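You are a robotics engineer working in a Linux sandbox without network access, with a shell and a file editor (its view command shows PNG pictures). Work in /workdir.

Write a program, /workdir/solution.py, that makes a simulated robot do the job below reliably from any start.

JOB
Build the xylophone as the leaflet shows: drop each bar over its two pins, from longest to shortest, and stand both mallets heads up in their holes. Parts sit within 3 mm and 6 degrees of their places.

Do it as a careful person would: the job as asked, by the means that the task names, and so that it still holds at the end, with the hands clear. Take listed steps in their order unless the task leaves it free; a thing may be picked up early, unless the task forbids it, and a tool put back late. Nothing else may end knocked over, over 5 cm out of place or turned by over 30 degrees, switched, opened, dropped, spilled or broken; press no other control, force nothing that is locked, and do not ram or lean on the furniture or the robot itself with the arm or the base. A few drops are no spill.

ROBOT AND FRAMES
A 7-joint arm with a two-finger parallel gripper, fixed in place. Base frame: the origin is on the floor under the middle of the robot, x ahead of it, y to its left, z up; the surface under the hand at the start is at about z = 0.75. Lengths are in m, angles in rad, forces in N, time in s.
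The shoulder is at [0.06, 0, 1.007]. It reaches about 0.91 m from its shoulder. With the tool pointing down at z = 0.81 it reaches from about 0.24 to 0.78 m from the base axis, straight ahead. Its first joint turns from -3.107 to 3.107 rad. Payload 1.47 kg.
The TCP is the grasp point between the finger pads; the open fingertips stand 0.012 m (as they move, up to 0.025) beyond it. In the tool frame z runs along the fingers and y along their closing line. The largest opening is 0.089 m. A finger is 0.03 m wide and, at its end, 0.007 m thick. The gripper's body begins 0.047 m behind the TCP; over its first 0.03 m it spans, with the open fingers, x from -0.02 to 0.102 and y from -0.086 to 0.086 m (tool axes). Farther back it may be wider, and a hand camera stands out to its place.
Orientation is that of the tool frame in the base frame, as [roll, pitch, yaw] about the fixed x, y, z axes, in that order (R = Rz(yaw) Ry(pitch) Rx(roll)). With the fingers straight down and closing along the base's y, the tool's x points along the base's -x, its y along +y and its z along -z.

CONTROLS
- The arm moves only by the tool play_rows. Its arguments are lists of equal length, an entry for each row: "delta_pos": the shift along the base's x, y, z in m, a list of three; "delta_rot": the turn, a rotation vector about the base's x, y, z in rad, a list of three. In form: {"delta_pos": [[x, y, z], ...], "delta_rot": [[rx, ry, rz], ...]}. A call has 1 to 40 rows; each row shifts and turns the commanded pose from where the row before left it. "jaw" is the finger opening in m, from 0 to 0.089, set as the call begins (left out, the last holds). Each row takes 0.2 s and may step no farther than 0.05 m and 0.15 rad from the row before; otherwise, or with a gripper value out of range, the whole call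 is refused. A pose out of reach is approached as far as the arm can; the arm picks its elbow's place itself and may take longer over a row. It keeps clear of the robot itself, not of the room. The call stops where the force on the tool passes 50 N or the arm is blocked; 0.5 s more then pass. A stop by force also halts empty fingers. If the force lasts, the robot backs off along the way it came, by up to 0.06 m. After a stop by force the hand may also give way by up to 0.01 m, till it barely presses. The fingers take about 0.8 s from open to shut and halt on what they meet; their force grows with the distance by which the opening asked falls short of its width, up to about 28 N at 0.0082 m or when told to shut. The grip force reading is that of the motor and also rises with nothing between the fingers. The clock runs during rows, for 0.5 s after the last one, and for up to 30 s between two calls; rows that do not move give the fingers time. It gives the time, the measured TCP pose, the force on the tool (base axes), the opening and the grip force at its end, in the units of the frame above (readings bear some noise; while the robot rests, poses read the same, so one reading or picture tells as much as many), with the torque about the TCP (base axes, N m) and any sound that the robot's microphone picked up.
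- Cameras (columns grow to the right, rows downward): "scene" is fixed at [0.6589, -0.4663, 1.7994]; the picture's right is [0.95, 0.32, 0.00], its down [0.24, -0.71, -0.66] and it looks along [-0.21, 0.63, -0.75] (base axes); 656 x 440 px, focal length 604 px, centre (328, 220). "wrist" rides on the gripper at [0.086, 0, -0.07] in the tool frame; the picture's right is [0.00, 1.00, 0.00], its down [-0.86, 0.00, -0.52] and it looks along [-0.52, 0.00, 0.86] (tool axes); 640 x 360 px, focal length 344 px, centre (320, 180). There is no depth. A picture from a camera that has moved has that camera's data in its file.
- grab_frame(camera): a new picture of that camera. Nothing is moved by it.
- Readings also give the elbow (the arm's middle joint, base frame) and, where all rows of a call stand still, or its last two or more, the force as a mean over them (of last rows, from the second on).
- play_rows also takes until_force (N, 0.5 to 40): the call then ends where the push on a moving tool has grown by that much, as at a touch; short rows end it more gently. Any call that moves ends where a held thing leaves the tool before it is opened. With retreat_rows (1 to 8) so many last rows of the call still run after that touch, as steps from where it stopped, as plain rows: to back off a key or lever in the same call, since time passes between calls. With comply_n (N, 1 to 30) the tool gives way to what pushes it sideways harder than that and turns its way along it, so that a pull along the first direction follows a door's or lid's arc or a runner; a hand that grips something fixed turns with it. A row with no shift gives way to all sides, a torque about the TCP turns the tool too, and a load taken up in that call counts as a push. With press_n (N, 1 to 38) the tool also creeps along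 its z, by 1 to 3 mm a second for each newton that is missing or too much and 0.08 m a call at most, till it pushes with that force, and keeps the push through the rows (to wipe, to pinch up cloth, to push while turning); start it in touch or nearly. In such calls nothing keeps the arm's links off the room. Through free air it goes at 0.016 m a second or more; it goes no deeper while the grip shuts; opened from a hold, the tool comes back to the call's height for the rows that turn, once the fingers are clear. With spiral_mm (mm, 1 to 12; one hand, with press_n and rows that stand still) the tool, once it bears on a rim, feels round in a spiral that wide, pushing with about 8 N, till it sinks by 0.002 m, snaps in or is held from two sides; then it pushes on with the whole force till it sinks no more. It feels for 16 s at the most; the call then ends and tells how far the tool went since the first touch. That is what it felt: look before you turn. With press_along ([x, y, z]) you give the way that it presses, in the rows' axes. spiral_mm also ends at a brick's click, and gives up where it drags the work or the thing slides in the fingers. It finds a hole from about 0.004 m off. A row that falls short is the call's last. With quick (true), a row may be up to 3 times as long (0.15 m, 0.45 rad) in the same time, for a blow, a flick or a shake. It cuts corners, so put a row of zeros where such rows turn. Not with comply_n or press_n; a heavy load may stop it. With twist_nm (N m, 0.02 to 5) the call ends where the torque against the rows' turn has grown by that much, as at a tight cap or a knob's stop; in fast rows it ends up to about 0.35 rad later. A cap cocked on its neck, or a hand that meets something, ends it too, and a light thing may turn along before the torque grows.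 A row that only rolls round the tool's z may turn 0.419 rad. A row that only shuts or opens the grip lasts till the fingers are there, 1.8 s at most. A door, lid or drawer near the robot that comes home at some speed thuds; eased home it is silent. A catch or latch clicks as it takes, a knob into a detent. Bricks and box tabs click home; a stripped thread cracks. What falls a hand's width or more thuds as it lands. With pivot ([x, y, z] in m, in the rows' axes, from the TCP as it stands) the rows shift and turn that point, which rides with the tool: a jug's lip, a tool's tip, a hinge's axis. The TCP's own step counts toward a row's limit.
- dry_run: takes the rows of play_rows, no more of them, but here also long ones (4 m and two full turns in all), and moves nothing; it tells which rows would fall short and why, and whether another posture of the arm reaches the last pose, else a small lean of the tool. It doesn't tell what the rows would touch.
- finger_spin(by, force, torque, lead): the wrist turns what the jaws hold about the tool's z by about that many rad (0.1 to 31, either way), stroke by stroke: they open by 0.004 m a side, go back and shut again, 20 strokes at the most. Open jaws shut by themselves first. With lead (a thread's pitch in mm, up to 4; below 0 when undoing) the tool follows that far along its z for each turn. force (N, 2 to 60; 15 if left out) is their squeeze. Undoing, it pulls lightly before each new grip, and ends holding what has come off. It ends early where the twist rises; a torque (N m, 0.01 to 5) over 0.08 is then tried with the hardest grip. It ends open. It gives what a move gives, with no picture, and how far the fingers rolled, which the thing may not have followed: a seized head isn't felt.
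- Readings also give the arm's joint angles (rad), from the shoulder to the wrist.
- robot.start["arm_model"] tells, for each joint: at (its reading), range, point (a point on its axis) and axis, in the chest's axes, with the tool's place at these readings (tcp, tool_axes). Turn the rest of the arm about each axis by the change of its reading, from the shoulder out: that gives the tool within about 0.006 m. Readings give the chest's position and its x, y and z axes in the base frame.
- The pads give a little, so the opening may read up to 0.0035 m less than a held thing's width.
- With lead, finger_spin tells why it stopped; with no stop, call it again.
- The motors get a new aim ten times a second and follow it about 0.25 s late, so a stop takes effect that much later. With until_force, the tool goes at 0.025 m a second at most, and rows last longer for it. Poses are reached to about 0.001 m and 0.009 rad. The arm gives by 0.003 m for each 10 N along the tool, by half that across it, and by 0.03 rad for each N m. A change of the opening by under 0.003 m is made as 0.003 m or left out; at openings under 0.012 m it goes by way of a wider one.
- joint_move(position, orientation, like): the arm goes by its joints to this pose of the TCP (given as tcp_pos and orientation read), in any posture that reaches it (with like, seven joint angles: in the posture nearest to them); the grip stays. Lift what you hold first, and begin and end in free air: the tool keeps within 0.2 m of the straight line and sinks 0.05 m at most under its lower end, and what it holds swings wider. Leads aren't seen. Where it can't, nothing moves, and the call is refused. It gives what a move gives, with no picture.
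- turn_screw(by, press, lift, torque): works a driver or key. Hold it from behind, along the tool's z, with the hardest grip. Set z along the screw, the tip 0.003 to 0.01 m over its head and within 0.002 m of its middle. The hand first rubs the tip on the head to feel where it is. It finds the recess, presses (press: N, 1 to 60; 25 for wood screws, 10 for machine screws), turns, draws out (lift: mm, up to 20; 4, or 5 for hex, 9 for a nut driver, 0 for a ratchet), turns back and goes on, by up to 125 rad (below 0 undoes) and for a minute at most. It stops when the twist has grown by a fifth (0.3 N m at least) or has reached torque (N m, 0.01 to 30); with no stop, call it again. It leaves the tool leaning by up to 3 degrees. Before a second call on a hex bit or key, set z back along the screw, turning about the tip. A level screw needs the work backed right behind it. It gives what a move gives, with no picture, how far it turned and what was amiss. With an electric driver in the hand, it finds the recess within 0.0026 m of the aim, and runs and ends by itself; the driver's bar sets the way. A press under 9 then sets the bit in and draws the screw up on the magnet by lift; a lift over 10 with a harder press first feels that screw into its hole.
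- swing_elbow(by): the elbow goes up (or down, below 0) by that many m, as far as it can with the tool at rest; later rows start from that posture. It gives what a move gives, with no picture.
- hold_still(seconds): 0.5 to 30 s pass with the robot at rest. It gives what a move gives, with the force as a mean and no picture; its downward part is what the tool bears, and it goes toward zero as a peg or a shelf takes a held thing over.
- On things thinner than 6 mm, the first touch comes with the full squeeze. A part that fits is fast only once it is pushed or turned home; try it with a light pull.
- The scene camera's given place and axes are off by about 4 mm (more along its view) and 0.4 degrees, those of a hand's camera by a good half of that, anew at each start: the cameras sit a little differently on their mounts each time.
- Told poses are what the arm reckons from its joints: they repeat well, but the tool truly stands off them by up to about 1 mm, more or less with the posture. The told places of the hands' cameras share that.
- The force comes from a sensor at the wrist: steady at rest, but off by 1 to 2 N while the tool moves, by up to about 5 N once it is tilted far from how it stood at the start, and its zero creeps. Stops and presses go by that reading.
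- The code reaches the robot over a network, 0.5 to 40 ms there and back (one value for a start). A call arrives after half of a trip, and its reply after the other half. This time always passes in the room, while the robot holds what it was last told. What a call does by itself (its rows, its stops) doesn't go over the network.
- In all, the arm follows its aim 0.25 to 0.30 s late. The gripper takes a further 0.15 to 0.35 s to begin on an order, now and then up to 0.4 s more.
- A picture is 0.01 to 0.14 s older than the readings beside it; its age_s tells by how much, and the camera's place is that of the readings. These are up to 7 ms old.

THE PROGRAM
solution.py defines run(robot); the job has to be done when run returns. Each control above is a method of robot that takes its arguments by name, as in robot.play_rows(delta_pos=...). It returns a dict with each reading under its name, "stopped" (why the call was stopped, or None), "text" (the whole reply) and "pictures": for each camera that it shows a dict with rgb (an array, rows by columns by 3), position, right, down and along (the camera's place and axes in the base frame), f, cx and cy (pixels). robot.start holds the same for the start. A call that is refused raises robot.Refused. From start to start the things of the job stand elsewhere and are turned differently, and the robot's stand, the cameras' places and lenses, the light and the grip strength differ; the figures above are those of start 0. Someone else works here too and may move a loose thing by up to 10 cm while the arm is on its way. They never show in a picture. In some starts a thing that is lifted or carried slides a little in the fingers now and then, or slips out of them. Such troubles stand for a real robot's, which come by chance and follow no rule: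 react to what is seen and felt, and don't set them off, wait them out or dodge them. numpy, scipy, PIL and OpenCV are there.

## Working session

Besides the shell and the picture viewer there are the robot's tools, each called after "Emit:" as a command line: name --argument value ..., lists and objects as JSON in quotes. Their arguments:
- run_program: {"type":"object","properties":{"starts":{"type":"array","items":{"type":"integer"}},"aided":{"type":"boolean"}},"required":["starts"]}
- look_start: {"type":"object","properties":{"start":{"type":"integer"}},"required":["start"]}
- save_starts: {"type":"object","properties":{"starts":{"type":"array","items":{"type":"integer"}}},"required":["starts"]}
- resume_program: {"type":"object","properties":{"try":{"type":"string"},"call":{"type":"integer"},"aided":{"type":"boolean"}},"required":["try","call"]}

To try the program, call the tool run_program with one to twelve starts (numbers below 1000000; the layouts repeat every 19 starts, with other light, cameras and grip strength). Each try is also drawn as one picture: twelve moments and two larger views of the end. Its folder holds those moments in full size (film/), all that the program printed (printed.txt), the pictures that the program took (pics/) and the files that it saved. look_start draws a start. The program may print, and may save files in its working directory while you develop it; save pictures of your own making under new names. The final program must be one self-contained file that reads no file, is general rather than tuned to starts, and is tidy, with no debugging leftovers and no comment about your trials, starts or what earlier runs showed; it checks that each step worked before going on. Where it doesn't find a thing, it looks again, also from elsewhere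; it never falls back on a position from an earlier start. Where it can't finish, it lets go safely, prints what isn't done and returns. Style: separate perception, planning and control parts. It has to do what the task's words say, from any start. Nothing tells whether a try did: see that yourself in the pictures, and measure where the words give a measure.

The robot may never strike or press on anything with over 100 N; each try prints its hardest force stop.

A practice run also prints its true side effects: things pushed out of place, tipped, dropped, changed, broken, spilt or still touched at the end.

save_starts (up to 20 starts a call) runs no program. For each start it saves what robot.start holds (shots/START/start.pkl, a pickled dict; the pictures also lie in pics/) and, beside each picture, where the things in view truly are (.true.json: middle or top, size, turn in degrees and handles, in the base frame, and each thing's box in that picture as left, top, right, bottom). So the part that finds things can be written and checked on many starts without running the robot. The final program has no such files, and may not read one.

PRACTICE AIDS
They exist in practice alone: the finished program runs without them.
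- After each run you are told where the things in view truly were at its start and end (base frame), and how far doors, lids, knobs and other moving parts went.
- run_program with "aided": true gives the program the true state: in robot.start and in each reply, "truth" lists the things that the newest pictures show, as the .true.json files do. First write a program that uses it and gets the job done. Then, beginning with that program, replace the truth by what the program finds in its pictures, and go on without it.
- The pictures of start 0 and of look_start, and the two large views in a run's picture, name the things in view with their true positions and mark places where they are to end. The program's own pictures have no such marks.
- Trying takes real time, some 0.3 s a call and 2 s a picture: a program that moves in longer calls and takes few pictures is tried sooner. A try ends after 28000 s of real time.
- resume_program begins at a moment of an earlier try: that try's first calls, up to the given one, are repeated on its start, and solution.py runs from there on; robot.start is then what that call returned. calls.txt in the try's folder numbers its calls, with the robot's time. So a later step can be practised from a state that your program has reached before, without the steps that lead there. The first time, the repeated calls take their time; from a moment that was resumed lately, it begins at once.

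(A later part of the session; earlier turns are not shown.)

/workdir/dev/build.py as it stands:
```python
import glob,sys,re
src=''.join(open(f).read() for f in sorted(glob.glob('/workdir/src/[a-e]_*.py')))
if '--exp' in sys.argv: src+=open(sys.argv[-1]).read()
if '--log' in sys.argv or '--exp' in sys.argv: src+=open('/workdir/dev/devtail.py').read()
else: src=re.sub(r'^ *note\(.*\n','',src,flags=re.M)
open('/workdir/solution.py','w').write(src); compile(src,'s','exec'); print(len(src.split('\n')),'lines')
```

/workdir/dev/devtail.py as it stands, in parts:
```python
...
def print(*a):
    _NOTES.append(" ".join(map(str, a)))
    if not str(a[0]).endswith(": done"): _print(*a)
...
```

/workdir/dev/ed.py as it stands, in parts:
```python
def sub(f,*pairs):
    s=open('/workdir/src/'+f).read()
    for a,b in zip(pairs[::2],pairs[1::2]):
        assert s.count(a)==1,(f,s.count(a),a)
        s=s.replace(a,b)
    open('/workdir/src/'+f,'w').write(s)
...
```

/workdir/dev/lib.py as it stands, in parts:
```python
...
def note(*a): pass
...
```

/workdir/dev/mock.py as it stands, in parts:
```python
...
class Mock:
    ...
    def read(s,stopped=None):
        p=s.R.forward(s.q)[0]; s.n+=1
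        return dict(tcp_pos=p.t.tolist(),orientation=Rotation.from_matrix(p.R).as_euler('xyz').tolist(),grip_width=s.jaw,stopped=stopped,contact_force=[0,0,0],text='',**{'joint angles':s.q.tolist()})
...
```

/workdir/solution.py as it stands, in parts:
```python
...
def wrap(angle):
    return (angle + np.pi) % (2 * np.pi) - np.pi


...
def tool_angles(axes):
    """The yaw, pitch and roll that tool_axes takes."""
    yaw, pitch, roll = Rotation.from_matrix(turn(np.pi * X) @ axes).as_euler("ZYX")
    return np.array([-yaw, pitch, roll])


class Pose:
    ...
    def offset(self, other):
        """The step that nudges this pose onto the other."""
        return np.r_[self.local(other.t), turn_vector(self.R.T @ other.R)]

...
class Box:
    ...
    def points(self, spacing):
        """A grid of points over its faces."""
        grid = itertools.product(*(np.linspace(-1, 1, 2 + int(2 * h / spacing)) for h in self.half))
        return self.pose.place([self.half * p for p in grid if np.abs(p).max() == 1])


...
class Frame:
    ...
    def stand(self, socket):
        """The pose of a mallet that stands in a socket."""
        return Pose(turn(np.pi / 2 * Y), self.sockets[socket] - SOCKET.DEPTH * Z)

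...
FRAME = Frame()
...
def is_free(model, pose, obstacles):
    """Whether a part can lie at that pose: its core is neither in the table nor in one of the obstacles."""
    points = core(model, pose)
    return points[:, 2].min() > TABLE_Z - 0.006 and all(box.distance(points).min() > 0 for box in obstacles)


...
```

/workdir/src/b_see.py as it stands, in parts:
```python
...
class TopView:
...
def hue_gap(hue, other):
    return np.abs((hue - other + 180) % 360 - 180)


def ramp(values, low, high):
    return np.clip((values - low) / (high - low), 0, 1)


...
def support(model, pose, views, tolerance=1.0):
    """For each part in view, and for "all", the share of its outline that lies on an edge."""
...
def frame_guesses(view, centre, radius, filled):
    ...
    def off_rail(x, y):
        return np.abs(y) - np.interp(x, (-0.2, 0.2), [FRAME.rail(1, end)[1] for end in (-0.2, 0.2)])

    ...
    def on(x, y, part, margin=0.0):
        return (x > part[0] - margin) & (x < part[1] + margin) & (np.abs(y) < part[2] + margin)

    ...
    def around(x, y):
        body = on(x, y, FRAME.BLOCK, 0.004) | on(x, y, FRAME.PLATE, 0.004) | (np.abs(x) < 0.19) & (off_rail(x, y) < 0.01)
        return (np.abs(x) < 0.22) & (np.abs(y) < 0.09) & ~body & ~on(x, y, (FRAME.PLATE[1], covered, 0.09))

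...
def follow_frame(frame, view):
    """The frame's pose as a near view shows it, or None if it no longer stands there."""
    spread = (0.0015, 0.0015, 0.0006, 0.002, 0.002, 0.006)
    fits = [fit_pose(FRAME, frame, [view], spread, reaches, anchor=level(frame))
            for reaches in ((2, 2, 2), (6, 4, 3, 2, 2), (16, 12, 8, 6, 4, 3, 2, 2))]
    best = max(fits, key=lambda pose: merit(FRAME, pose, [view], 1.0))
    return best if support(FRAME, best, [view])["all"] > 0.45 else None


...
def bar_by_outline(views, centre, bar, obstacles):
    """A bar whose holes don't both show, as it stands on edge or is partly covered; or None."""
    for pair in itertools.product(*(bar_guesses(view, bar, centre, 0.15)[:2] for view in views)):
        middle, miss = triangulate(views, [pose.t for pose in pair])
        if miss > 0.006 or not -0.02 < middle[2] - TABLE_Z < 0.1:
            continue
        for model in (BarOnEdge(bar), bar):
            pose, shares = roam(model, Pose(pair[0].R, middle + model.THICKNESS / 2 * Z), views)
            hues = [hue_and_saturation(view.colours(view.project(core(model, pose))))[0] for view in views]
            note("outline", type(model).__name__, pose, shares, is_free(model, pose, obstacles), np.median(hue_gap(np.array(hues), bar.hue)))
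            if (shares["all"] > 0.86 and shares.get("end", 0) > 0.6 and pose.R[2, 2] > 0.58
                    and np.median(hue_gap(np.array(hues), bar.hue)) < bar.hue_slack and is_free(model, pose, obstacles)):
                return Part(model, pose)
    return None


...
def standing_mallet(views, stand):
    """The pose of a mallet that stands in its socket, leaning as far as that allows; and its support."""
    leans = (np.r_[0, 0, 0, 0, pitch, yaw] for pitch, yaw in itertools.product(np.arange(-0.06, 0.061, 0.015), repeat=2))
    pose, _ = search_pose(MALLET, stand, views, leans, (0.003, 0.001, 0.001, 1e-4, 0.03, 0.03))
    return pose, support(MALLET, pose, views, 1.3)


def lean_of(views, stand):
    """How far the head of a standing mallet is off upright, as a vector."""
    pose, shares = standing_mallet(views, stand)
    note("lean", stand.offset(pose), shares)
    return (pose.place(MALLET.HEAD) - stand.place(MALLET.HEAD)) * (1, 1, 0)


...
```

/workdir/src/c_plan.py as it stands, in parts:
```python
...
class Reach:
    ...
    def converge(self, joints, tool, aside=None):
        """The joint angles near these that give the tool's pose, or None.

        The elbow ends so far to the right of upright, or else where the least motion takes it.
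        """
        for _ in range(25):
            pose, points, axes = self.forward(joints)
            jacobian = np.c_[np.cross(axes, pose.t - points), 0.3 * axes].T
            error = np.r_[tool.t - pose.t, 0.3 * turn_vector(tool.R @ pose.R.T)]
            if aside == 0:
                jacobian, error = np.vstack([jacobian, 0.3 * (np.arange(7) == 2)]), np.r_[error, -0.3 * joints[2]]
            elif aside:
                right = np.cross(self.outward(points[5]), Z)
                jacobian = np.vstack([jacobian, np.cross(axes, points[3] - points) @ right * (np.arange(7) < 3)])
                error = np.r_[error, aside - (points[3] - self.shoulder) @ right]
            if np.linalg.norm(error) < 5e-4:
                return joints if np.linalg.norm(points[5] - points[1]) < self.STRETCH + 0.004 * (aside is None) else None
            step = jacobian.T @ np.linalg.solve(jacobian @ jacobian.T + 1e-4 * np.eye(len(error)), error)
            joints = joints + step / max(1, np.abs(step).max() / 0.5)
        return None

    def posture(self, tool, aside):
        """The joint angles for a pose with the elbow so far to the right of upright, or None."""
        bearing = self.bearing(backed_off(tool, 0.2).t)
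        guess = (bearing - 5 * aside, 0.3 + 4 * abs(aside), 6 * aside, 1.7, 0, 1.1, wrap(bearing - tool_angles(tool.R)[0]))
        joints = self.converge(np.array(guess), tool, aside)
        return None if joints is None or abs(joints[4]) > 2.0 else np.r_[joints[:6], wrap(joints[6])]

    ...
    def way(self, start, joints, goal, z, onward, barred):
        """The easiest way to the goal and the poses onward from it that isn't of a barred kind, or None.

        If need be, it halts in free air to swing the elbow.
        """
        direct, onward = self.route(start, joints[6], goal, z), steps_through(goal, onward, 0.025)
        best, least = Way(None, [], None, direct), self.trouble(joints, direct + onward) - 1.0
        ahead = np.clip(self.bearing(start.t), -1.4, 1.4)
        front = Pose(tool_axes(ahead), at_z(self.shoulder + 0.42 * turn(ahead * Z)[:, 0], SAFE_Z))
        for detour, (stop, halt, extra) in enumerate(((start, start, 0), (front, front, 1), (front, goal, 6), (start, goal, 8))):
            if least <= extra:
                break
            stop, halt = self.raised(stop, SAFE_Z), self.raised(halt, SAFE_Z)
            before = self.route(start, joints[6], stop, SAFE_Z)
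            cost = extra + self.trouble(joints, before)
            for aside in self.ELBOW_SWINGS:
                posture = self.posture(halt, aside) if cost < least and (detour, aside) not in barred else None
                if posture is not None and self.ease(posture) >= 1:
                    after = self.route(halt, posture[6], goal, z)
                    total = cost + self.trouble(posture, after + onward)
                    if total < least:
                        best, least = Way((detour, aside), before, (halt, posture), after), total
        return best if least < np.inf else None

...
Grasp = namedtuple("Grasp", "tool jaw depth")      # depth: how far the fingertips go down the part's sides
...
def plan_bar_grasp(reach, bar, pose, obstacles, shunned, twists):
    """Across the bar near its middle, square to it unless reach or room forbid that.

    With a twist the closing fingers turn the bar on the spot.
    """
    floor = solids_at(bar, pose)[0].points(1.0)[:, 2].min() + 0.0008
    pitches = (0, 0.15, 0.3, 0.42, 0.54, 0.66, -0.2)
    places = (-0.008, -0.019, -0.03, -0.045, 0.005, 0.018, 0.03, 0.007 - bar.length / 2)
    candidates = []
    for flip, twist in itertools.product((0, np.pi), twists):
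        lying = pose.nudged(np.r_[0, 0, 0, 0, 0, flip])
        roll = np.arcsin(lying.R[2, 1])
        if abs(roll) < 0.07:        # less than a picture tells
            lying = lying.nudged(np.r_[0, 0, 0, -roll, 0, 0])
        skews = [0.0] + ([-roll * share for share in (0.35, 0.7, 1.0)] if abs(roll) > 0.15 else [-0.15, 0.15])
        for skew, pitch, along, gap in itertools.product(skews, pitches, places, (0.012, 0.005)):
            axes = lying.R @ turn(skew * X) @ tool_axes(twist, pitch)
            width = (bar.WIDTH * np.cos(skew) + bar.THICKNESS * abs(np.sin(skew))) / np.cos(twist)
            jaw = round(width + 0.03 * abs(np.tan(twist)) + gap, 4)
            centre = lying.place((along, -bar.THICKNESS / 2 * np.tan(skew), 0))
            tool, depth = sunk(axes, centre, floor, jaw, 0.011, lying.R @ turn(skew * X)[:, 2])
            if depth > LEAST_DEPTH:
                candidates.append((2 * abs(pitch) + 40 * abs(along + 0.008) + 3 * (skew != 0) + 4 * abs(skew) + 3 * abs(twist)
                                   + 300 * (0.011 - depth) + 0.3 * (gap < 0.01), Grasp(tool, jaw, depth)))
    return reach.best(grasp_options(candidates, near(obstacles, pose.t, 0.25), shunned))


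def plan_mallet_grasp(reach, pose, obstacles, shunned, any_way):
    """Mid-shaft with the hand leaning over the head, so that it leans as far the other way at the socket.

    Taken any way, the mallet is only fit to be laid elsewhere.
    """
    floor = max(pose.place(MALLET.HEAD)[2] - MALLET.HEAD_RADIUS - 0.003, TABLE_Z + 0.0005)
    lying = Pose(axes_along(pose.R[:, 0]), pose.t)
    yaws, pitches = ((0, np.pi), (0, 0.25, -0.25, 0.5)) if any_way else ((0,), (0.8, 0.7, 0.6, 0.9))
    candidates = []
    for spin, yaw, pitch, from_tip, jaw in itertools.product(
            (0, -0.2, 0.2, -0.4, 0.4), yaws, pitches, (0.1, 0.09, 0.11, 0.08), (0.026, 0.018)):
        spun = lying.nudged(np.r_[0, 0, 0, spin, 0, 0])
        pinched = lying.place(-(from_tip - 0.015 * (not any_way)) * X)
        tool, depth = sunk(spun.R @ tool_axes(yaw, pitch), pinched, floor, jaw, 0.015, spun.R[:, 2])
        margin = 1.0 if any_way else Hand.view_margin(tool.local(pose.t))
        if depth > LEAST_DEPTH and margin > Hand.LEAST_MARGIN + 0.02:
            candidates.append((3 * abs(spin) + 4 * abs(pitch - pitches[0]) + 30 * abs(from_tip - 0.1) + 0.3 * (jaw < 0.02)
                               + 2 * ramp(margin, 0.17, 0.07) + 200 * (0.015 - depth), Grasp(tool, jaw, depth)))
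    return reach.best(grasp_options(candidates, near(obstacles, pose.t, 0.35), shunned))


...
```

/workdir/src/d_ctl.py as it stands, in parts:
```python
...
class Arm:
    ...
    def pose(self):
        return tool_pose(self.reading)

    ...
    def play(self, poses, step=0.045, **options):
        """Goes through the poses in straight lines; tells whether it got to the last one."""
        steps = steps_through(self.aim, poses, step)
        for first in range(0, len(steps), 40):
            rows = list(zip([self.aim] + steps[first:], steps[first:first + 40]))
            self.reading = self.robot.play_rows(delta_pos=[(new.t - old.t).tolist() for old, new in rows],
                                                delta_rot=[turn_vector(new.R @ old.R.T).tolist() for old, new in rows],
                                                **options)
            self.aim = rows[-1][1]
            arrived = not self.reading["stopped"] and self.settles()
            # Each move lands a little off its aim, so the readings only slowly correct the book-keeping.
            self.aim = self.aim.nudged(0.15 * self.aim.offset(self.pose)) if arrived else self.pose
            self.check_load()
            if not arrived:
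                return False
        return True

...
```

```bash
cd /workdir && cp -r src old/src_v6 && cat dev/ed.py && python3 - <<'E'
exec(open('/workdir/dev/ed.py').read())
import os
os.chdir('/workdir')
def rep(f,*pairs):
    p='/workdir/src/'+f; s=open(p).read()
    for a,b in zip(pairs[::2],pairs[1::2]):
        assert s.count(a)==1,(s.count(a),a)
        s=s.replace(a,b)
    open(p,'w').write(s)
rep('b_see.py',
'''    return best if support(FRAME, best, [view])["all"] > 0.45 else None
''','''    shares = support(FRAME, best, [view])
    return best if shares["all"] > 0.45 and shares.get("pin", 1) > 0.3 else None
''',
'''        body = on(x, y, FRAME.BLOCK, 0.004) | on(x, y, FRAME.PLATE, 0.004) | (np.abs(x) < 0.19) & (off_rail(x, y) < 0.01)
''','''        body = (on(x, y, FRAME.BLOCK, 0.004) | on(x, y, FRAME.PLATE, 0.004)
                | (np.abs(x) < 0.19) & (off_rail(x, y) < 0.01))
''',
'''            note("outline", type(model).__name__, pose, shares, is_free(model, pose, obstacles), np.median(hue_gap(np.array(hues), bar.hue)))
            if (shares["all"] > 0.86 and shares.get("end", 0) > 0.6 and pose.R[2, 2] > 0.58
                    and np.median(hue_gap(np.array(hues), bar.hue)) < bar.hue_slack and is_free(model, pose, obstacles)):
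''','''            coloured = np.median(hue_gap(np.array(hues), bar.hue)) < bar.hue_slack
            note("outline", type(model).__name__, pose, shares, is_free(model, pose, obstacles), coloured)
            if (shares["all"] > 0.86 and shares.get("end", 0) > 0.6 and pose.R[2, 2] > 0.58
                    and coloured and is_free(model, pose, obstacles)):
''',
'''    leans = (np.r_[0, 0, 0, 0, pitch, yaw] for pitch, yaw in itertools.product(np.arange(-0.06, 0.061, 0.015), repeat=2))
''','''    angles = np.arange(-0.06, 0.061, 0.015)
    leans = (np.r_[0, 0, 0, 0, pitch, yaw] for pitch, yaw in itertools.product(angles, angles))
''',
'''    pose, shares = standing_mallet(views, stand)
    note("lean", stand.offset(pose), shares)
''','''    pose, _ = standing_mallet(views, stand)
    note("lean", stand.offset(pose), _)
''')
rep('c_plan.py',
'''                return joints if np.linalg.norm(points[5] - points[1]) < self.STRETCH + 0.004 * (aside is None) else None
''','''                stretch = np.linalg.norm(points[5] - points[1])
                return joints if stretch < self.STRETCH + 0.004 * (aside is None) else None
''',
'''        guess = (bearing - 5 * aside, 0.3 + 4 * abs(aside), 6 * aside, 1.7, 0, 1.1, wrap(bearing - tool_angles(tool.R)[0]))
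''','''        twist = wrap(bearing - tool_angles(tool.R)[0])
        guess = (bearing - 5 * aside, 0.3 + 4 * abs(aside), 6 * aside, 1.7, 0, 1.1, twist)
''',
'''        for detour, (stop, halt, extra) in enumerate(((start, start, 0), (front, front, 1), (front, goal, 6), (start, goal, 8))):
''','''        detours = (start, start, 0), (front, front, 1), (front, goal, 6), (start, goal, 8)
        for detour, (stop, halt, extra) in enumerate(detours):
''',
'''                candidates.append((2 * abs(pitch) + 40 * abs(along + 0.008) + 3 * (skew != 0) + 4 * abs(skew) + 3 * abs(twist)
                                   + 300 * (0.011 - depth) + 0.3 * (gap < 0.01), Grasp(tool, jaw, depth)))
''','''                cost = (2 * abs(pitch) + 40 * abs(along + 0.008) + 3 * (skew != 0) + 4 * abs(skew) + 3 * abs(twist)
                        + 300 * (0.011 - depth) + 0.3 * (gap < 0.01))
                candidates.append((cost, Grasp(tool, jaw, depth)))
''',
'''            candidates.append((3 * abs(spin) + 4 * abs(pitch - pitches[0]) + 30 * abs(from_tip - 0.1) + 0.3 * (jaw < 0.02)
                               + 2 * ramp(margin, 0.17, 0.07) + 200 * (0.015 - depth), Grasp(tool, jaw, depth)))
''','''            cost = (3 * abs(spin) + 4 * abs(pitch - pitches[0]) + 30 * abs(from_tip - 0.1) + 0.3 * (jaw < 0.02)
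                    + 2 * ramp(margin, 0.17, 0.07) + 200 * (0.015 - depth))
            candidates.append((cost, Grasp(tool, jaw, depth)))
''')
rep('d_ctl.py',
'''            # Each move lands a little off its aim, so the readings only slowly correct the book-keeping.
''','''            # Rows count from the commanded pose, which the readings only approximate.
''')
E
python3 dev/build.py && awk 'length>120{print FILENAME":"FNR": "length}' solution.py; python3 -c "
import importlib.util
s=importlib.util.spec_from_file_location('s','/workdir/solution.py');m=importlib.util.module_from_spec(s);s.loader.exec_module(m);print('ok')"; md5sum solution.py
```

```text
def sub(f,*pairs):
    s=open('/workdir/src/'+f).read()
    for a,b in zip(pairs[::2],pairs[1::2]):
        assert s.count(a)==1,(f,s.count(a),a)
        s=s.replace(a,b)
    open('/workdir/src/'+f,'w').write(s)
def between(f,a,b):
    s=open('/workdir/src/'+f).read(); i=s.index(a); return s[i:s.index(b,i)]
2001 lines
ok
8778d3047ca68edf85271ad65452397e  solution.py
```

Emit:
run_program --starts '[20010,20011,20012,20016,20017,20018,20023,20024,20025]'

```text
start 20010: the program ran to its end; ended at 653 s after 403 calls; force stops 0; side effects: none; picture: runs/020_start20010/film.png
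truly, at the start (base frame, m): xylophone frame middle [0.055, 0.46, 0.782], turned 88.0 degrees; red bar middle [-0.252, 0.451, 0.771], turned -2.0 degrees; orange bar middle [0.336, 0.437, 0.771], turned 15.0 degrees; yellow bar middle [-0.358, 0.455, 0.771], turned -2.0 degrees; green bar middle [0.438, 0.464, 0.771], turned 15.0 degrees; teal bar middle [-0.199, 0.449, 0.771], turned -2.0 degrees; blue bar middle [0.284, 0.423, 0.771], turned 15.0 degrees; purple bar middle [-0.305, 0.453, 0.771], turned -2.0 degrees; pink bar middle [0.387, 0.45, 0.771], turned 15.0 degrees; mallet middle [-0.286, 0.33, 0.774], turned 88.0 degrees; mallet middle [0.39, 0.324, 0.774], turned 105.0 degrees; bar board middle [0.369, 0.416, 0.762], turned 15.0 degrees
truly, at the end (base frame, m): xylophone frame middle [0.055, 0.46, 0.782], turned 88.0 degrees; red bar middle [0.048, 0.301, 0.801], turned 88.0 degrees; orange bar middle [0.05, 0.34, 0.801], turned 88.0 degrees; yellow bar middle [0.052, 0.38, 0.801], turned 88.0 degrees; green bar middle [0.054, 0.419, 0.801], turned 87.0 degrees; teal bar middle [0.055, 0.46, 0.801], turned 86.0 degrees; blue bar middle [0.056, 0.501, 0.801], turned 88.0 degrees; purple bar middle [0.058, 0.54, 0.801], turned 87.0 degrees; pink bar middle [0.061, 0.579, 0.801], turned 88.0 degrees; mallet middle [0.088, 0.634, 0.847], turned -51.0 degrees; mallet middle [0.037, 0.635, 0.847], turned -30.0 degrees; xylophone leaflet middle [0.1, 0.856, 0.883], turned -1.0 degrees; bar board middle [0.368, 0.417, 0.762], turned 15.0 degrees
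finding the frame: done
red bar: done
orange bar: done
yellow bar: done
green bar: done
teal bar: done
blue bar: done
purple bar: done
pink bar: it slipped out of the fingers
pink bar: done
mallet 2: done
mallet 1: done
looking it over: done
setting the mallets upright: done
The xylophone is built.

start 20011: the program ran to its end; ended at 548 s after 357 calls; force stops 0; side effects: none; picture: runs/020_start20011/film.png
truly, at the start (base frame, m): xylophone frame middle [0.463, -0.008, 0.782], turned 141.0 degrees; red bar middle [0.444, 0.303, 0.771], turned -93.0 degrees; orange bar middle [0.448, -0.306, 0.771], turned -90.0 degrees; yellow bar middle [0.45, 0.409, 0.771], turned -93.0 degrees; green bar middle [0.516, -0.446, 0.762], turned -79.0 degrees; teal bar middle [0.441, 0.25, 0.771], turned -93.0 degrees; blue bar middle [0.448, -0.253, 0.771], turned -90.0 degrees; purple bar middle [0.447, 0.356, 0.771], turned -93.0 degrees; pink bar middle [0.448, -0.359, 0.771], turned -90.0 degrees; mallet middle [0.324, 0.34, 0.774], turned -3.0 degrees; mallet middle [0.326, -0.33, 0.774], turned 0.0 degrees; bar board middle [0.42, -0.333, 0.762], turned -90.0 degrees
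truly, at the end (base frame, m): xylophone frame middle [0.463, -0.008, 0.782], turned 141.0 degrees; red bar middle [0.589, -0.108, 0.801], turned -39.0 degrees; orange bar middle [0.557, -0.084, 0.801], turned -38.0 degrees; yellow bar middle [0.526, -0.059, 0.801], turned -38.0 degrees; green bar middle [0.494, -0.033, 0.801], turned -39.0 degrees; teal bar middle [0.463, -0.008, 0.801], turned -39.0 degrees; blue bar middle [0.432, 0.018, 0.801], turned -38.0 degrees; purple bar middle [0.401, 0.042, 0.801], turned -38.0 degrees; pink bar middle [0.37, 0.067, 0.801], turned -39.0 degrees; mallet middle [0.311, 0.081, 0.847], turned -108.0 degrees; mallet middle [0.344, 0.121, 0.847], turned 132.0 degrees; bar board middle [0.418, 0.331, 0.762], turned -93.0 degrees
finding the frame: done
red bar: done
orange bar: done
yellow bar: done
green bar: done
teal bar: done
blue bar: done
purple bar: done
pink bar: done
mallet 1: done
mallet 2: done
looking it over: done
setting the mallets upright: done
The xylophone is built.

start 20012: the program ran to its end; ended at 501 s after 328 calls; force stops 0; side effects: none; picture: runs/020_start20012/film.png
truly, at the start (base frame, m): xylophone frame middle [0.387, 0.457, 0.782], turned 95.0 degrees; red bar middle [0.182, 0.684, 0.771], turned -43.0 degrees; orange bar middle [0.626, 0.257, 0.771], turned -52.0 degrees; yellow bar middle [0.105, 0.756, 0.771], turned -43.0 degrees; green bar middle [0.691, 0.174, 0.771], turned -52.0 degrees; teal bar middle [0.221, 0.647, 0.771], turned -43.0 degrees; blue bar middle [0.594, 0.3, 0.771], turned -52.0 degrees; purple bar middle [0.144, 0.72, 0.771], turned -43.0 degrees; pink bar middle [0.659, 0.216, 0.771], turned -52.0 degrees; mallet middle [0.077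, 0.615, 0.774], turned 47.0 degrees; mallet middle [0.544, 0.164, 0.774], turned 38.0 degrees; bar board middle [0.62, 0.219, 0.762], turned -52.0 degrees
truly, at the end (base frame, m): xylophone frame middle [0.387, 0.457, 0.782], turned 95.0 degrees; red bar middle [0.4, 0.298, 0.801], turned -85.0 degrees; orange bar middle [0.397, 0.338, 0.801], turned -86.0 degrees; yellow bar middle [0.394, 0.377, 0.801], turned -85.0 degrees; green bar middle [0.391, 0.417, 0.801], turned -86.0 degrees; teal bar middle [0.387, 0.457, 0.801], turned -86.0 degrees; blue bar middle [0.385, 0.497, 0.801], turned -86.0 degrees; purple bar middle [0.381, 0.537, 0.801], turned -85.0 degrees; pink bar middle [0.378, 0.576, 0.801], turned -85.0 degrees; mallet middle [0.4, 0.632, 0.847], turned 176.0 degrees; mallet middle [0.348, 0.628, 0.847], turned 176.0 degrees; xylophone leaflet middle [0.694, 0.683, 0.883], turned -53.0 degrees; orange t-shirt middle [0.329, 0.851, 0.784], its own corners (two of the hem, then the upper outer ends) [[0.382, 0.91, 0.751], [0.341, 0.852, 0.751], [0.225, 0.88, 0.751], [0.411, 0.845, 0.751]], the middle of its top edge [0.264, 0.802, 0.76], 17% lying open; bar board middle [0.144, 0.682, 0.762], turned -43.0 degrees
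finding the frame: done
red bar: done
orange bar: done
yellow bar: done
green bar: done
teal bar: done
blue bar: done
purple bar: done
pink bar: done
mallet 1: done
mallet 2: done
looking it over: done
setting the mallets upright: done
The xylophone is built.

start 20016: the program ran to its end; ended at 544 s after 349 calls; force stops 0; side effects: none; picture: runs/020_start20016/film.png
truly, at the start (base frame, m): xylophone frame middle [0.364, 0.43, 0.782], turned 44.0 degrees; red bar middle [0.147, 0.648, 0.771], turned -39.0 degrees; orange bar middle [0.569, 0.206, 0.771], turned -45.0 degrees; yellow bar middle [0.065, 0.716, 0.771], turned -39.0 degrees; green bar middle [0.644, 0.131, 0.771], turned -45.0 degrees; teal bar middle [0.188, 0.615, 0.771], turned -39.0 degrees; blue bar middle [0.54, 0.362, 0.76], turned 20.0 degrees; purple bar middle [0.106, 0.682, 0.771], turned -39.0 degrees; pink bar middle [0.606, 0.169, 0.771], turned -45.0 degrees; mallet middle [0.046, 0.573, 0.774], turned 51.0 degrees; mallet middle [0.499, 0.103, 0.774], turned 45.0 degrees
truly, at the end (base frame, m): xylophone frame middle [0.364, 0.43, 0.782], turned 44.0 degrees; red bar middle [0.25, 0.319, 0.801], turned 44.0 degrees; orange bar middle [0.278, 0.346, 0.801], turned 44.0 degrees; yellow bar middle [0.307, 0.373, 0.801], turned 44.0 degrees; green bar middle [0.335, 0.402, 0.801], turned 43.0 degrees; teal bar middle [0.364, 0.429, 0.801], turned 44.0 degrees; blue bar middle [0.394, 0.458, 0.801], turned 45.0 degrees; purple bar middle [0.423, 0.485, 0.801], turned 44.0 degrees; pink bar middle [0.451, 0.512, 0.801], turned 43.0 degrees; mallet middle [0.508, 0.532, 0.847], turned -76.0 degrees; mallet middle [0.473, 0.569, 0.847], turned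 165.0 degrees; xylophone leaflet middle [0.655, 0.639, 0.883], turned -38.0 degrees; bar board middle [0.568, 0.168, 0.762], turned -45.0 degrees
truly, parts that move: synthesizer tune knob turns from 0 (shut) to 270 (open) degrees: 135 at the start, 135 to 135 on the way, 135 at the end
finding the frame: done
red bar: done
orange bar: done
yellow bar: done
green bar: done
teal bar: done
blue bar: done
purple bar: done
pink bar: done
mallet 2: done
mallet 1: done
looking it over: done
setting the mallets upright: done
The xylophone is built.

start 20017: the program ran to its end; ended at 516 s after 334 calls; force stops 0; side effects: none; picture: runs/020_start20017/film.png
truly, at the start (base frame, m): xylophone frame middle [0.367, 0.42, 0.782], turned 7.0 degrees; red bar middle [0.117, 0.637, 0.771], turned -45.0 degrees; orange bar middle [0.569, 0.224, 0.771], turned -34.0 degrees; yellow bar middle [0.034, 0.723, 0.771], turned -41.0 degrees; green bar middle [0.656, 0.165, 0.771], turned -34.0 degrees; teal bar middle [0.192, 0.598, 0.768], turned -73.0 degrees; blue bar middle [0.525, 0.255, 0.771], turned -34.0 degrees; purple bar middle [0.08, 0.674, 0.771], turned -45.0 degrees; pink bar middle [0.613, 0.195, 0.771], turned -34.0 degrees; mallet middle [0.01, 0.572, 0.774], turned 45.0 degrees; mallet middle [0.519, 0.11, 0.774], turned 56.0 degrees; bar board middle [0.575, 0.186, 0.762], turned -34.0 degrees; red plug middle [0.78, 0.156, 0.757], turned 135.0 degrees
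truly, at the end (base frame, m): xylophone frame middle [0.367, 0.42, 0.782], turned 7.0 degrees; red bar middle [0.207, 0.399, 0.801], turned 7.0 degrees; orange bar middle [0.248, 0.404, 0.801], turned 7.0 degrees; yellow bar middle [0.288, 0.409, 0.801], turned 8.0 degrees; green bar middle [0.327, 0.414, 0.801], turned 7.0 degrees; teal bar middle [0.367, 0.419, 0.801], turned 7.0 degrees; blue bar middle [0.407, 0.425, 0.801], turned 7.0 degrees; purple bar middle [0.446, 0.43, 0.801], turned 7.0 degrees; pink bar middle [0.486, 0.434, 0.801], turned 8.0 degrees; mallet middle [0.543, 0.416, 0.847], turned -92.0 degrees; mallet middle [0.536, 0.468, 0.847], turned -81.0 degrees; bar board middle [0.575, 0.186, 0.762], turned -34.0 degrees; red plug middle [0.78, 0.156, 0.757], turned 135.0 degrees; xylophone leaflet middle [0.633, 0.733, 0.883], turned -44.0 degrees
finding the frame: done
red bar: done
orange bar: done
yellow bar: done
green bar: done
teal bar: done
blue bar: done
purple bar: done
pink bar: done
mallet 2: done
mallet 1: done
looking it over: done
setting the mallets upright: done
The xylophone is built.

start 20018: the program ran to its end; ended at 500 s after 327 calls; force stops 0; side effects: none; picture: runs/020_start20018/film.png
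truly, at the start (base frame, m): xylophone frame middle [0.362, 0.475, 0.782], turned 91.0 degrees; red bar middle [0.131, 0.703, 0.771], turned -43.0 degrees; orange bar middle [0.569, 0.277, 0.771], turned -45.0 degrees; yellow bar middle [0.053, 0.775, 0.771], turned -43.0 degrees; green bar middle [0.651, 0.168, 0.765], turned 166.0 degrees; teal bar middle [0.154, 0.648, 0.771], turned 135.0 degrees; blue bar middle [0.532, 0.314, 0.771], turned -45.0 degrees; purple bar middle [0.092, 0.739, 0.771], turned -43.0 degrees; pink bar middle [0.606, 0.239, 0.771], turned -45.0 degrees; mallet middle [0.026, 0.633, 0.774], turned 47.0 degrees; mallet middle [0.499, 0.174, 0.774], turned 45.0 degrees
truly, at the end (base frame, m): xylophone frame middle [0.362, 0.475, 0.782], turned 91.0 degrees; red bar middle [0.364, 0.315, 0.801], turned -91.0 degrees; orange bar middle [0.363, 0.354, 0.801], turned -89.0 degrees; yellow bar middle [0.362, 0.396, 0.801], turned -89.0 degrees; green bar middle [0.363, 0.434, 0.801], turned 91.0 degrees; teal bar middle [0.362, 0.475, 0.801], turned 91.0 degrees; blue bar middle [0.362, 0.515, 0.801], turned -89.0 degrees; purple bar middle [0.362, 0.555, 0.801], turned -89.0 degrees; pink bar middle [0.362, 0.596, 0.801], turned -90.0 degrees; mallet middle [0.387, 0.649, 0.847], turned 170.0 degrees; mallet middle [0.334, 0.649, 0.847], turned 172.0 degrees; xylophone leaflet middle [0.721, 0.736, 0.883], turned -33.0 degrees; orange t-shirt middle [0.294, 0.886, 0.784], its own corners (two of the hem, then the upper outer ends) [[0.347, 0.946, 0.751], [0.306, 0.887, 0.751], [0.189, 0.915, 0.751], [0.375, 0.881, 0.751]], the middle of its top edge [0.229, 0.838, 0.76], 17% lying open
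finding the frame: done
red bar: done
orange bar: done
yellow bar: done
green bar: done
teal bar: done
blue bar: done
purple bar: done
pink bar: done
mallet 1: done
mallet 2: done
looking it over: done
setting the mallets upright: done
The xylophone is built.

start 20023: the program ran to its end; ended at 489 s after 332 calls; force stops 0; side effects: none; picture: runs/020_start20023/film.png
truly, at the start (base frame, m): xylophone frame middle [0.375, 0.289, 0.782], turned 175.0 degrees; red bar middle [0.179, 0.533, 0.771], turned -50.0 degrees; orange bar middle [0.608, 0.11, 0.771], turned -41.0 degrees; yellow bar middle [0.111, 0.614, 0.771], turned -50.0 degrees; green bar middle [0.688, 0.04, 0.771], turned -41.0 degrees; teal bar middle [0.212, 0.492, 0.771], turned -50.0 degrees; blue bar middle [0.568, 0.145, 0.771], turned -41.0 degrees; purple bar middle [0.145, 0.574, 0.771], turned -50.0 degrees; pink bar middle [0.648, 0.075, 0.771], turned -41.0 degrees; mallet middle [0.066, 0.477, 0.774], turned 40.0 degrees; mallet middle [0.545, 0.003, 0.774], turned 49.0 degrees; bar board middle [0.609, 0.072, 0.762], turned -41.0 degrees; red plug middle [0.815, 0.05, 0.757], turned 135.0 degrees; red plug middle [0.845, 0.02, 0.757], turned 135.0 degrees; green plug middle [0.874, -0.009, 0.757], turned 135.0 degrees
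truly, at the end (base frame, m): xylophone frame middle [0.375, 0.289, 0.782], turned 175.0 degrees; red bar middle [0.535, 0.276, 0.801], turned -5.0 degrees; orange bar middle [0.495, 0.279, 0.801], turned -4.0 degrees; yellow bar middle [0.454, 0.283, 0.801], turned -4.0 degrees; green bar middle [0.415, 0.286, 0.801], turned -5.0 degrees; teal bar middle [0.375, 0.289, 0.801], turned -4.0 degrees; blue bar middle [0.335, 0.292, 0.801], turned -4.0 degrees; purple bar middle [0.296, 0.296, 0.801], turned -4.0 degrees; pink bar middle [0.255, 0.298, 0.801], turned -6.0 degrees; mallet middle [0.204, 0.329, 0.847], turned 176.0 degrees; mallet middle [0.2, 0.277, 0.847], turned -85.0 degrees; bar board middle [0.14, 0.535, 0.762], turned -50.0 degrees
finding the frame: done
red bar: done
orange bar: done
yellow bar: done
green bar: done
teal bar: done
blue bar: done
purple bar: done
pink bar: done
mallet 1: done
mallet 2: done
looking it over: done
setting the mallets upright: done
The xylophone is built.

start 20024: the program ran to its end; ended at 852 s after 533 calls; force stops 0; side effects: none; picture: runs/020_start20024/film.png
truly, at the start (base frame, m): xylophone frame middle [0.495, 0.436, 0.782], turned -51.0 degrees; red bar middle [0.277, 0.64, 0.771], turned -45.0 degrees; orange bar middle [0.703, 0.212, 0.771], turned -45.0 degrees; yellow bar middle [0.202, 0.715, 0.771], turned -45.0 degrees; green bar middle [0.831, 0.147, 0.77], turned 105.0 degrees; teal bar middle [0.314, 0.602, 0.771], turned -45.0 degrees; blue bar middle [0.665, 0.249, 0.771], turned -45.0 degrees; purple bar middle [0.239, 0.677, 0.771], turned -45.0 degrees; pink bar middle [0.741, 0.174, 0.771], turned -45.0 degrees; mallet middle [0.169, 0.574, 0.774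], turned 45.0 degrees; mallet middle [0.634, 0.108, 0.774], turned 45.0 degrees
truly, at the end (base frame, m): xylophone frame middle [0.495, 0.435, 0.782], turned -51.0 degrees; red bar middle [0.394, 0.56, 0.801], turned -52.0 degrees; orange bar middle [0.419, 0.528, 0.801], turned -51.0 degrees; yellow bar middle [0.444, 0.497, 0.801], turned -51.0 degrees; green bar middle [0.469, 0.467, 0.801], turned 129.0 degrees; teal bar middle [0.494, 0.435, 0.801], turned -50.0 degrees; blue bar middle [0.52, 0.404, 0.801], turned -50.0 degrees; purple bar middle [0.545, 0.373, 0.801], turned -50.0 degrees; pink bar middle [0.57, 0.341, 0.801], turned -51.0 degrees; mallet middle [0.584, 0.284, 0.847], turned -132.0 degrees; mallet middle [0.624, 0.316, 0.847], turned -98.0 degrees; bar board middle [0.702, 0.173, 0.762], turned -45.0 degrees; red plug middle [0.914, 0.162, 0.757], turned 135.0 degrees
finding the frame: the views of the frame don't agree
finding the frame: the views of the frame don't agree
finding the frame: the views of the frame don't agree
finding the frame: the views of the frame don't agree
finding the frame: the views of the frame don't agree
finding the frame: the views of the frame don't agree
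finding the frame: the views of the frame don't agree
finding the frame: done
red bar: done
orange bar: it slipped out of the fingers
orange bar: it slipped out of the fingers
orange bar: done
yellow bar: done
green bar: done
teal bar: done
blue bar: done
purple bar: done
pink bar: done
mallet 2: done
mallet 1: done
looking it over: done
setting the mallets upright: done
The xylophone is built.

start 20025: the program ran to its end; ended at 519 s after 335 calls; force stops 0; side effects: none; picture: runs/020_start20025/film.png
truly, at the start (base frame, m): xylophone frame middle [0.298, 0.3, 0.782], turned -25.0 degrees; red bar middle [0.135, 0.569, 0.771], turned -45.0 degrees; orange bar middle [0.589, 0.157, 0.771], turned -48.0 degrees; yellow bar middle [0.06, 0.644, 0.771], turned -45.0 degrees; green bar middle [0.66, 0.078, 0.771], turned -48.0 degrees; teal bar middle [0.173, 0.531, 0.771], turned -45.0 degrees; blue bar middle [0.553, 0.196, 0.771], turned -48.0 degrees; purple bar middle [0.098, 0.606, 0.771], turned -45.0 degrees; pink bar middle [0.624, 0.117, 0.771], turned -48.0 degrees; mallet middle [0.028, 0.503, 0.774], turned 45.0 degrees; mallet middle [0.514, 0.057, 0.774], turned 42.0 degrees; bar board middle [0.586, 0.118, 0.762], turned -48.0 degrees
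truly, at the end (base frame, m): xylophone frame middle [0.298, 0.3, 0.782], turned -25.0 degrees; red bar middle [0.154, 0.369, 0.801], turned -25.0 degrees; orange bar middle [0.19, 0.35, 0.801], turned -25.0 degrees; yellow bar middle [0.226, 0.334, 0.801], turned -26.0 degrees; green bar middle [0.263, 0.316, 0.801], turned -26.0 degrees; teal bar middle [0.298, 0.301, 0.801], turned -25.0 degrees; blue bar middle [0.334, 0.283, 0.801], turned -24.0 degrees; purple bar middle [0.371, 0.266, 0.801], turned -25.0 degrees; pink bar middle [0.407, 0.248, 0.801], turned -25.0 degrees; mallet middle [0.445, 0.202, 0.847], turned -114.0 degrees; mallet middle [0.466, 0.249, 0.847], turned -94.0 degrees; bar board middle [0.586, 0.118, 0.762], turned -48.0 degrees; red plug middle [0.78, 0.085, 0.757], turned 135.0 degrees
finding the frame: done
red bar: done
orange bar: done
yellow bar: done
green bar: done
teal bar: done
blue bar: done
purple bar: done
pink bar: done
mallet 2: done
mallet 1: done
looking it over: done
setting the mallets upright: done
The xylophone is built.
```

```bash
cd /workdir && cat dev/lib.py; ls runs/020_start20024 runs/020_start20024/pics | head -40; head -40 runs/020_start20024/calls.txt | cut -c1-200; cat dev/mont.py
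```

```text
import glob, pickle, json, sys, os, time
src=''.join(open(f).read() for f in sorted(glob.glob('/workdir/src/[a-e]_*.py')))
import re; src=re.sub(r'^( *)note\(.*',r'\1pass',src,flags=re.M) if not os.environ.get('NOTES') else src
exec(compile(src,'sol','exec'),globals())
np.set_printoptions(precision=4,suppress=True,linewidth=170,legacy='1.25')
def toolpose(r): return Pose(Rotation.from_euler('xyz',r['orientation']).as_matrix(),r['tcp_pos'])
def logviews(path,mount=Pose()):
    out=[]
    for tag,r,st in pickle.load(open(path,'rb')):
        if 'wrist' in r['pictures']:
            out.append(View(r['pictures']['wrist'],[b.grown(0.001).at(toolpose(st)) for b in Hand.fingers(st['grip_width'])],mount)); out[-1].tool=toolpose(st)
    return out
def draw(view,items,sc=2):
    im=cv2.resize(view.image[:,:,::-1].astype(np.uint8),None,fx=sc,fy=sc,interpolation=cv2.INTER_CUBIC)
    for model,pose in items:
        m=match_edges(view,model,pose,2)
        for p,ok in zip(view.project(pose.place(m.point)),m.found&(abs(m.miss)<1)):
            cv2.circle(im,tuple(np.round((p+.5)*sc-.5).astype(int).tolist()),1,(0,255,0) if ok else (0,0,255),-1)
    return im
def rd(d): return {k:round(float(v),2) for k,v in sorted(d.items())}
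def desc(p): return f'{p.t} yaw {np.degrees(heading(p.R[:,0])):.2f} tilt {np.degrees(p.tilt):.2f}'
def truth(s,cam='scene'): return json.load(open(f'/workdir/shots/{s}/pics/000_{cam}.true.json'))['things']
def start(s): return pickle.load(open(f'/workdir/shots/{s}/start.pkl','rb'))
def note(*a): pass
class Run:
    def __init__(s,prefix):
        s.dir=glob.glob(f'/workdir/runs/{prefix}')[0]; s.start,s.log=pickle.load(open(s.dir+'/log.pkl','rb'))
        s.files=[f for f in sorted(glob.glob(s.dir+'/pics/*.png'),key=lambda f:int(os.path.basename(f).split('_')[0])) if not os.path.basename(f).startswith('000')]
        s.pics=[]; last=s.start
        for n,kw,r in s.log:
            if n=='grab_frame': s.pics.append((kw['camera'],r['pictures'][kw['camera']],last))
            elif isinstance(r,dict) and 'tcp_pos' in r: last=r
        assert len(s.files)==len(s.pics),(len(s.files),len(s.pics))
    def view(s,p,mount=Pose()):
        cam,pic,r=s.pics[p-1]; pic=dict(pic,rgb=cv2.imread(s.files[p-1])[:,:,::-1])
        if cam=='scene': return View(pic)
        v=View(pic,[b.grown(0.001).at(toolpose(r)) for b in Hand.fingers(r['grip_width'])],mount); v.tool=toolpose(r); return v
    def calibrated(s,first=3):
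        fr=None
        v=s.view(first-1); g=frame_guesses(v,v.camera.t+v.camera.R[:,2]*(.77-v.camera.t[2])/v.camera.R[2,2],.4,[]); fits=[fit_frame(x,[v]) for x in g]
        fr=max(fits,key=lambda f:support(FRAME,f,[v])['all'])
        views=[s.view(k) for k in range(first,first+4)]
        s.frame,s.mount,s.q=calibrate_mount(fr,views); return [s.view(k,s.mount) for k in range(first,first+4)]
runs/020_start20024:
calls.txt
film
film.png
pics
printed.txt
solution.py

runs/020_start20024/pics:
000_scene.json
000_scene.png
000_wrist.json
000_wrist.png
001_scene.json
001_scene.png
005_wrist.json
005_wrist.png
009_wrist.json
009_wrist.png
013_wrist.json
013_wrist.png
017_wrist.json
017_wrist.png
021_wrist.json
021_wrist.png
027_wrist.json
027_wrist.png
031_wrist.json
031_wrist.png
035_wrist.json
035_wrist.png
039_wrist.json
039_wrist.png
043_wrist.json
043_wrist.png
049_wrist.json
049_wrist.png
053_wrist.json
053_wrist.png
057_wrist.json
1 0.0 s grab_frame
2 7.8 s play_rows
3 8.8 s hold_still
4 8.8 s grab_frame
5 13.8 s play_rows
6 14.8 s hold_still
7 14.8 s grab_frame
8 18.8 s play_rows
9 19.8 s hold_still
10 19.9 s grab_frame
11 24.0 s play_rows
12 25.1 s hold_still
13 25.1 s grab_frame
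14 31.1 s play_rows
15 32.1 s hold_still
16 32.1 s grab_frame
17 33.9 s play_rows
18 34.6 s play_rows
19 39.2 s play_rows
20 40.2 s hold_still
21 40.2 s grab_frame
22 45.3 s play_rows
23 46.3 s hold_still
24 46.3 s grab_frame
25 50.3 s play_rows
26 51.3 s hold_still
27 51.3 s grab_frame
28 55.5 s play_rows
29 56.5 s hold_still
30 56.5 s grab_frame
31 62.5 s play_rows
32 63.5 s hold_still
33 63.5 s grab_frame
34 65.2 s play_rows
35 66.0 s play_rows
36 70.6 s play_rows
37 71.6 s hold_still
38 71.6 s grab_frame
39 76.6 s play_rows
40 77.6 s hold_still
import sys, cv2, numpy as np, os
# usage: mont.py out cols scale files...
out=sys.argv[1]; cols=int(sys.argv[2]); sc=float(sys.argv[3]); fs=sys.argv[4:]
ims=[]
for f in fs:
    im=cv2.imread(f); im=cv2.resize(im,None,fx=sc,fy=sc,interpolation=cv2.INTER_CUBIC if sc>1 else cv2.INTER_AREA)
    cv2.putText(im,os.path.basename(f)[:-4],(3,14),0,0.5,(0,255,255),1); ims.append(im)
h=max(i.shape[0] for i in ims); w=max(i.shape[1] for i in ims)
ims=[cv2.copyMakeBorder(i,0,h-i.shape[0],0,w-i.shape[1],0) for i in ims]
while len(ims)%cols: ims.append(np.zeros_like(ims[0]))
cv2.imwrite(out,np.vstack([np.hstack(ims[i:i+cols]) for i in range(0,len(ims),cols)]))
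```

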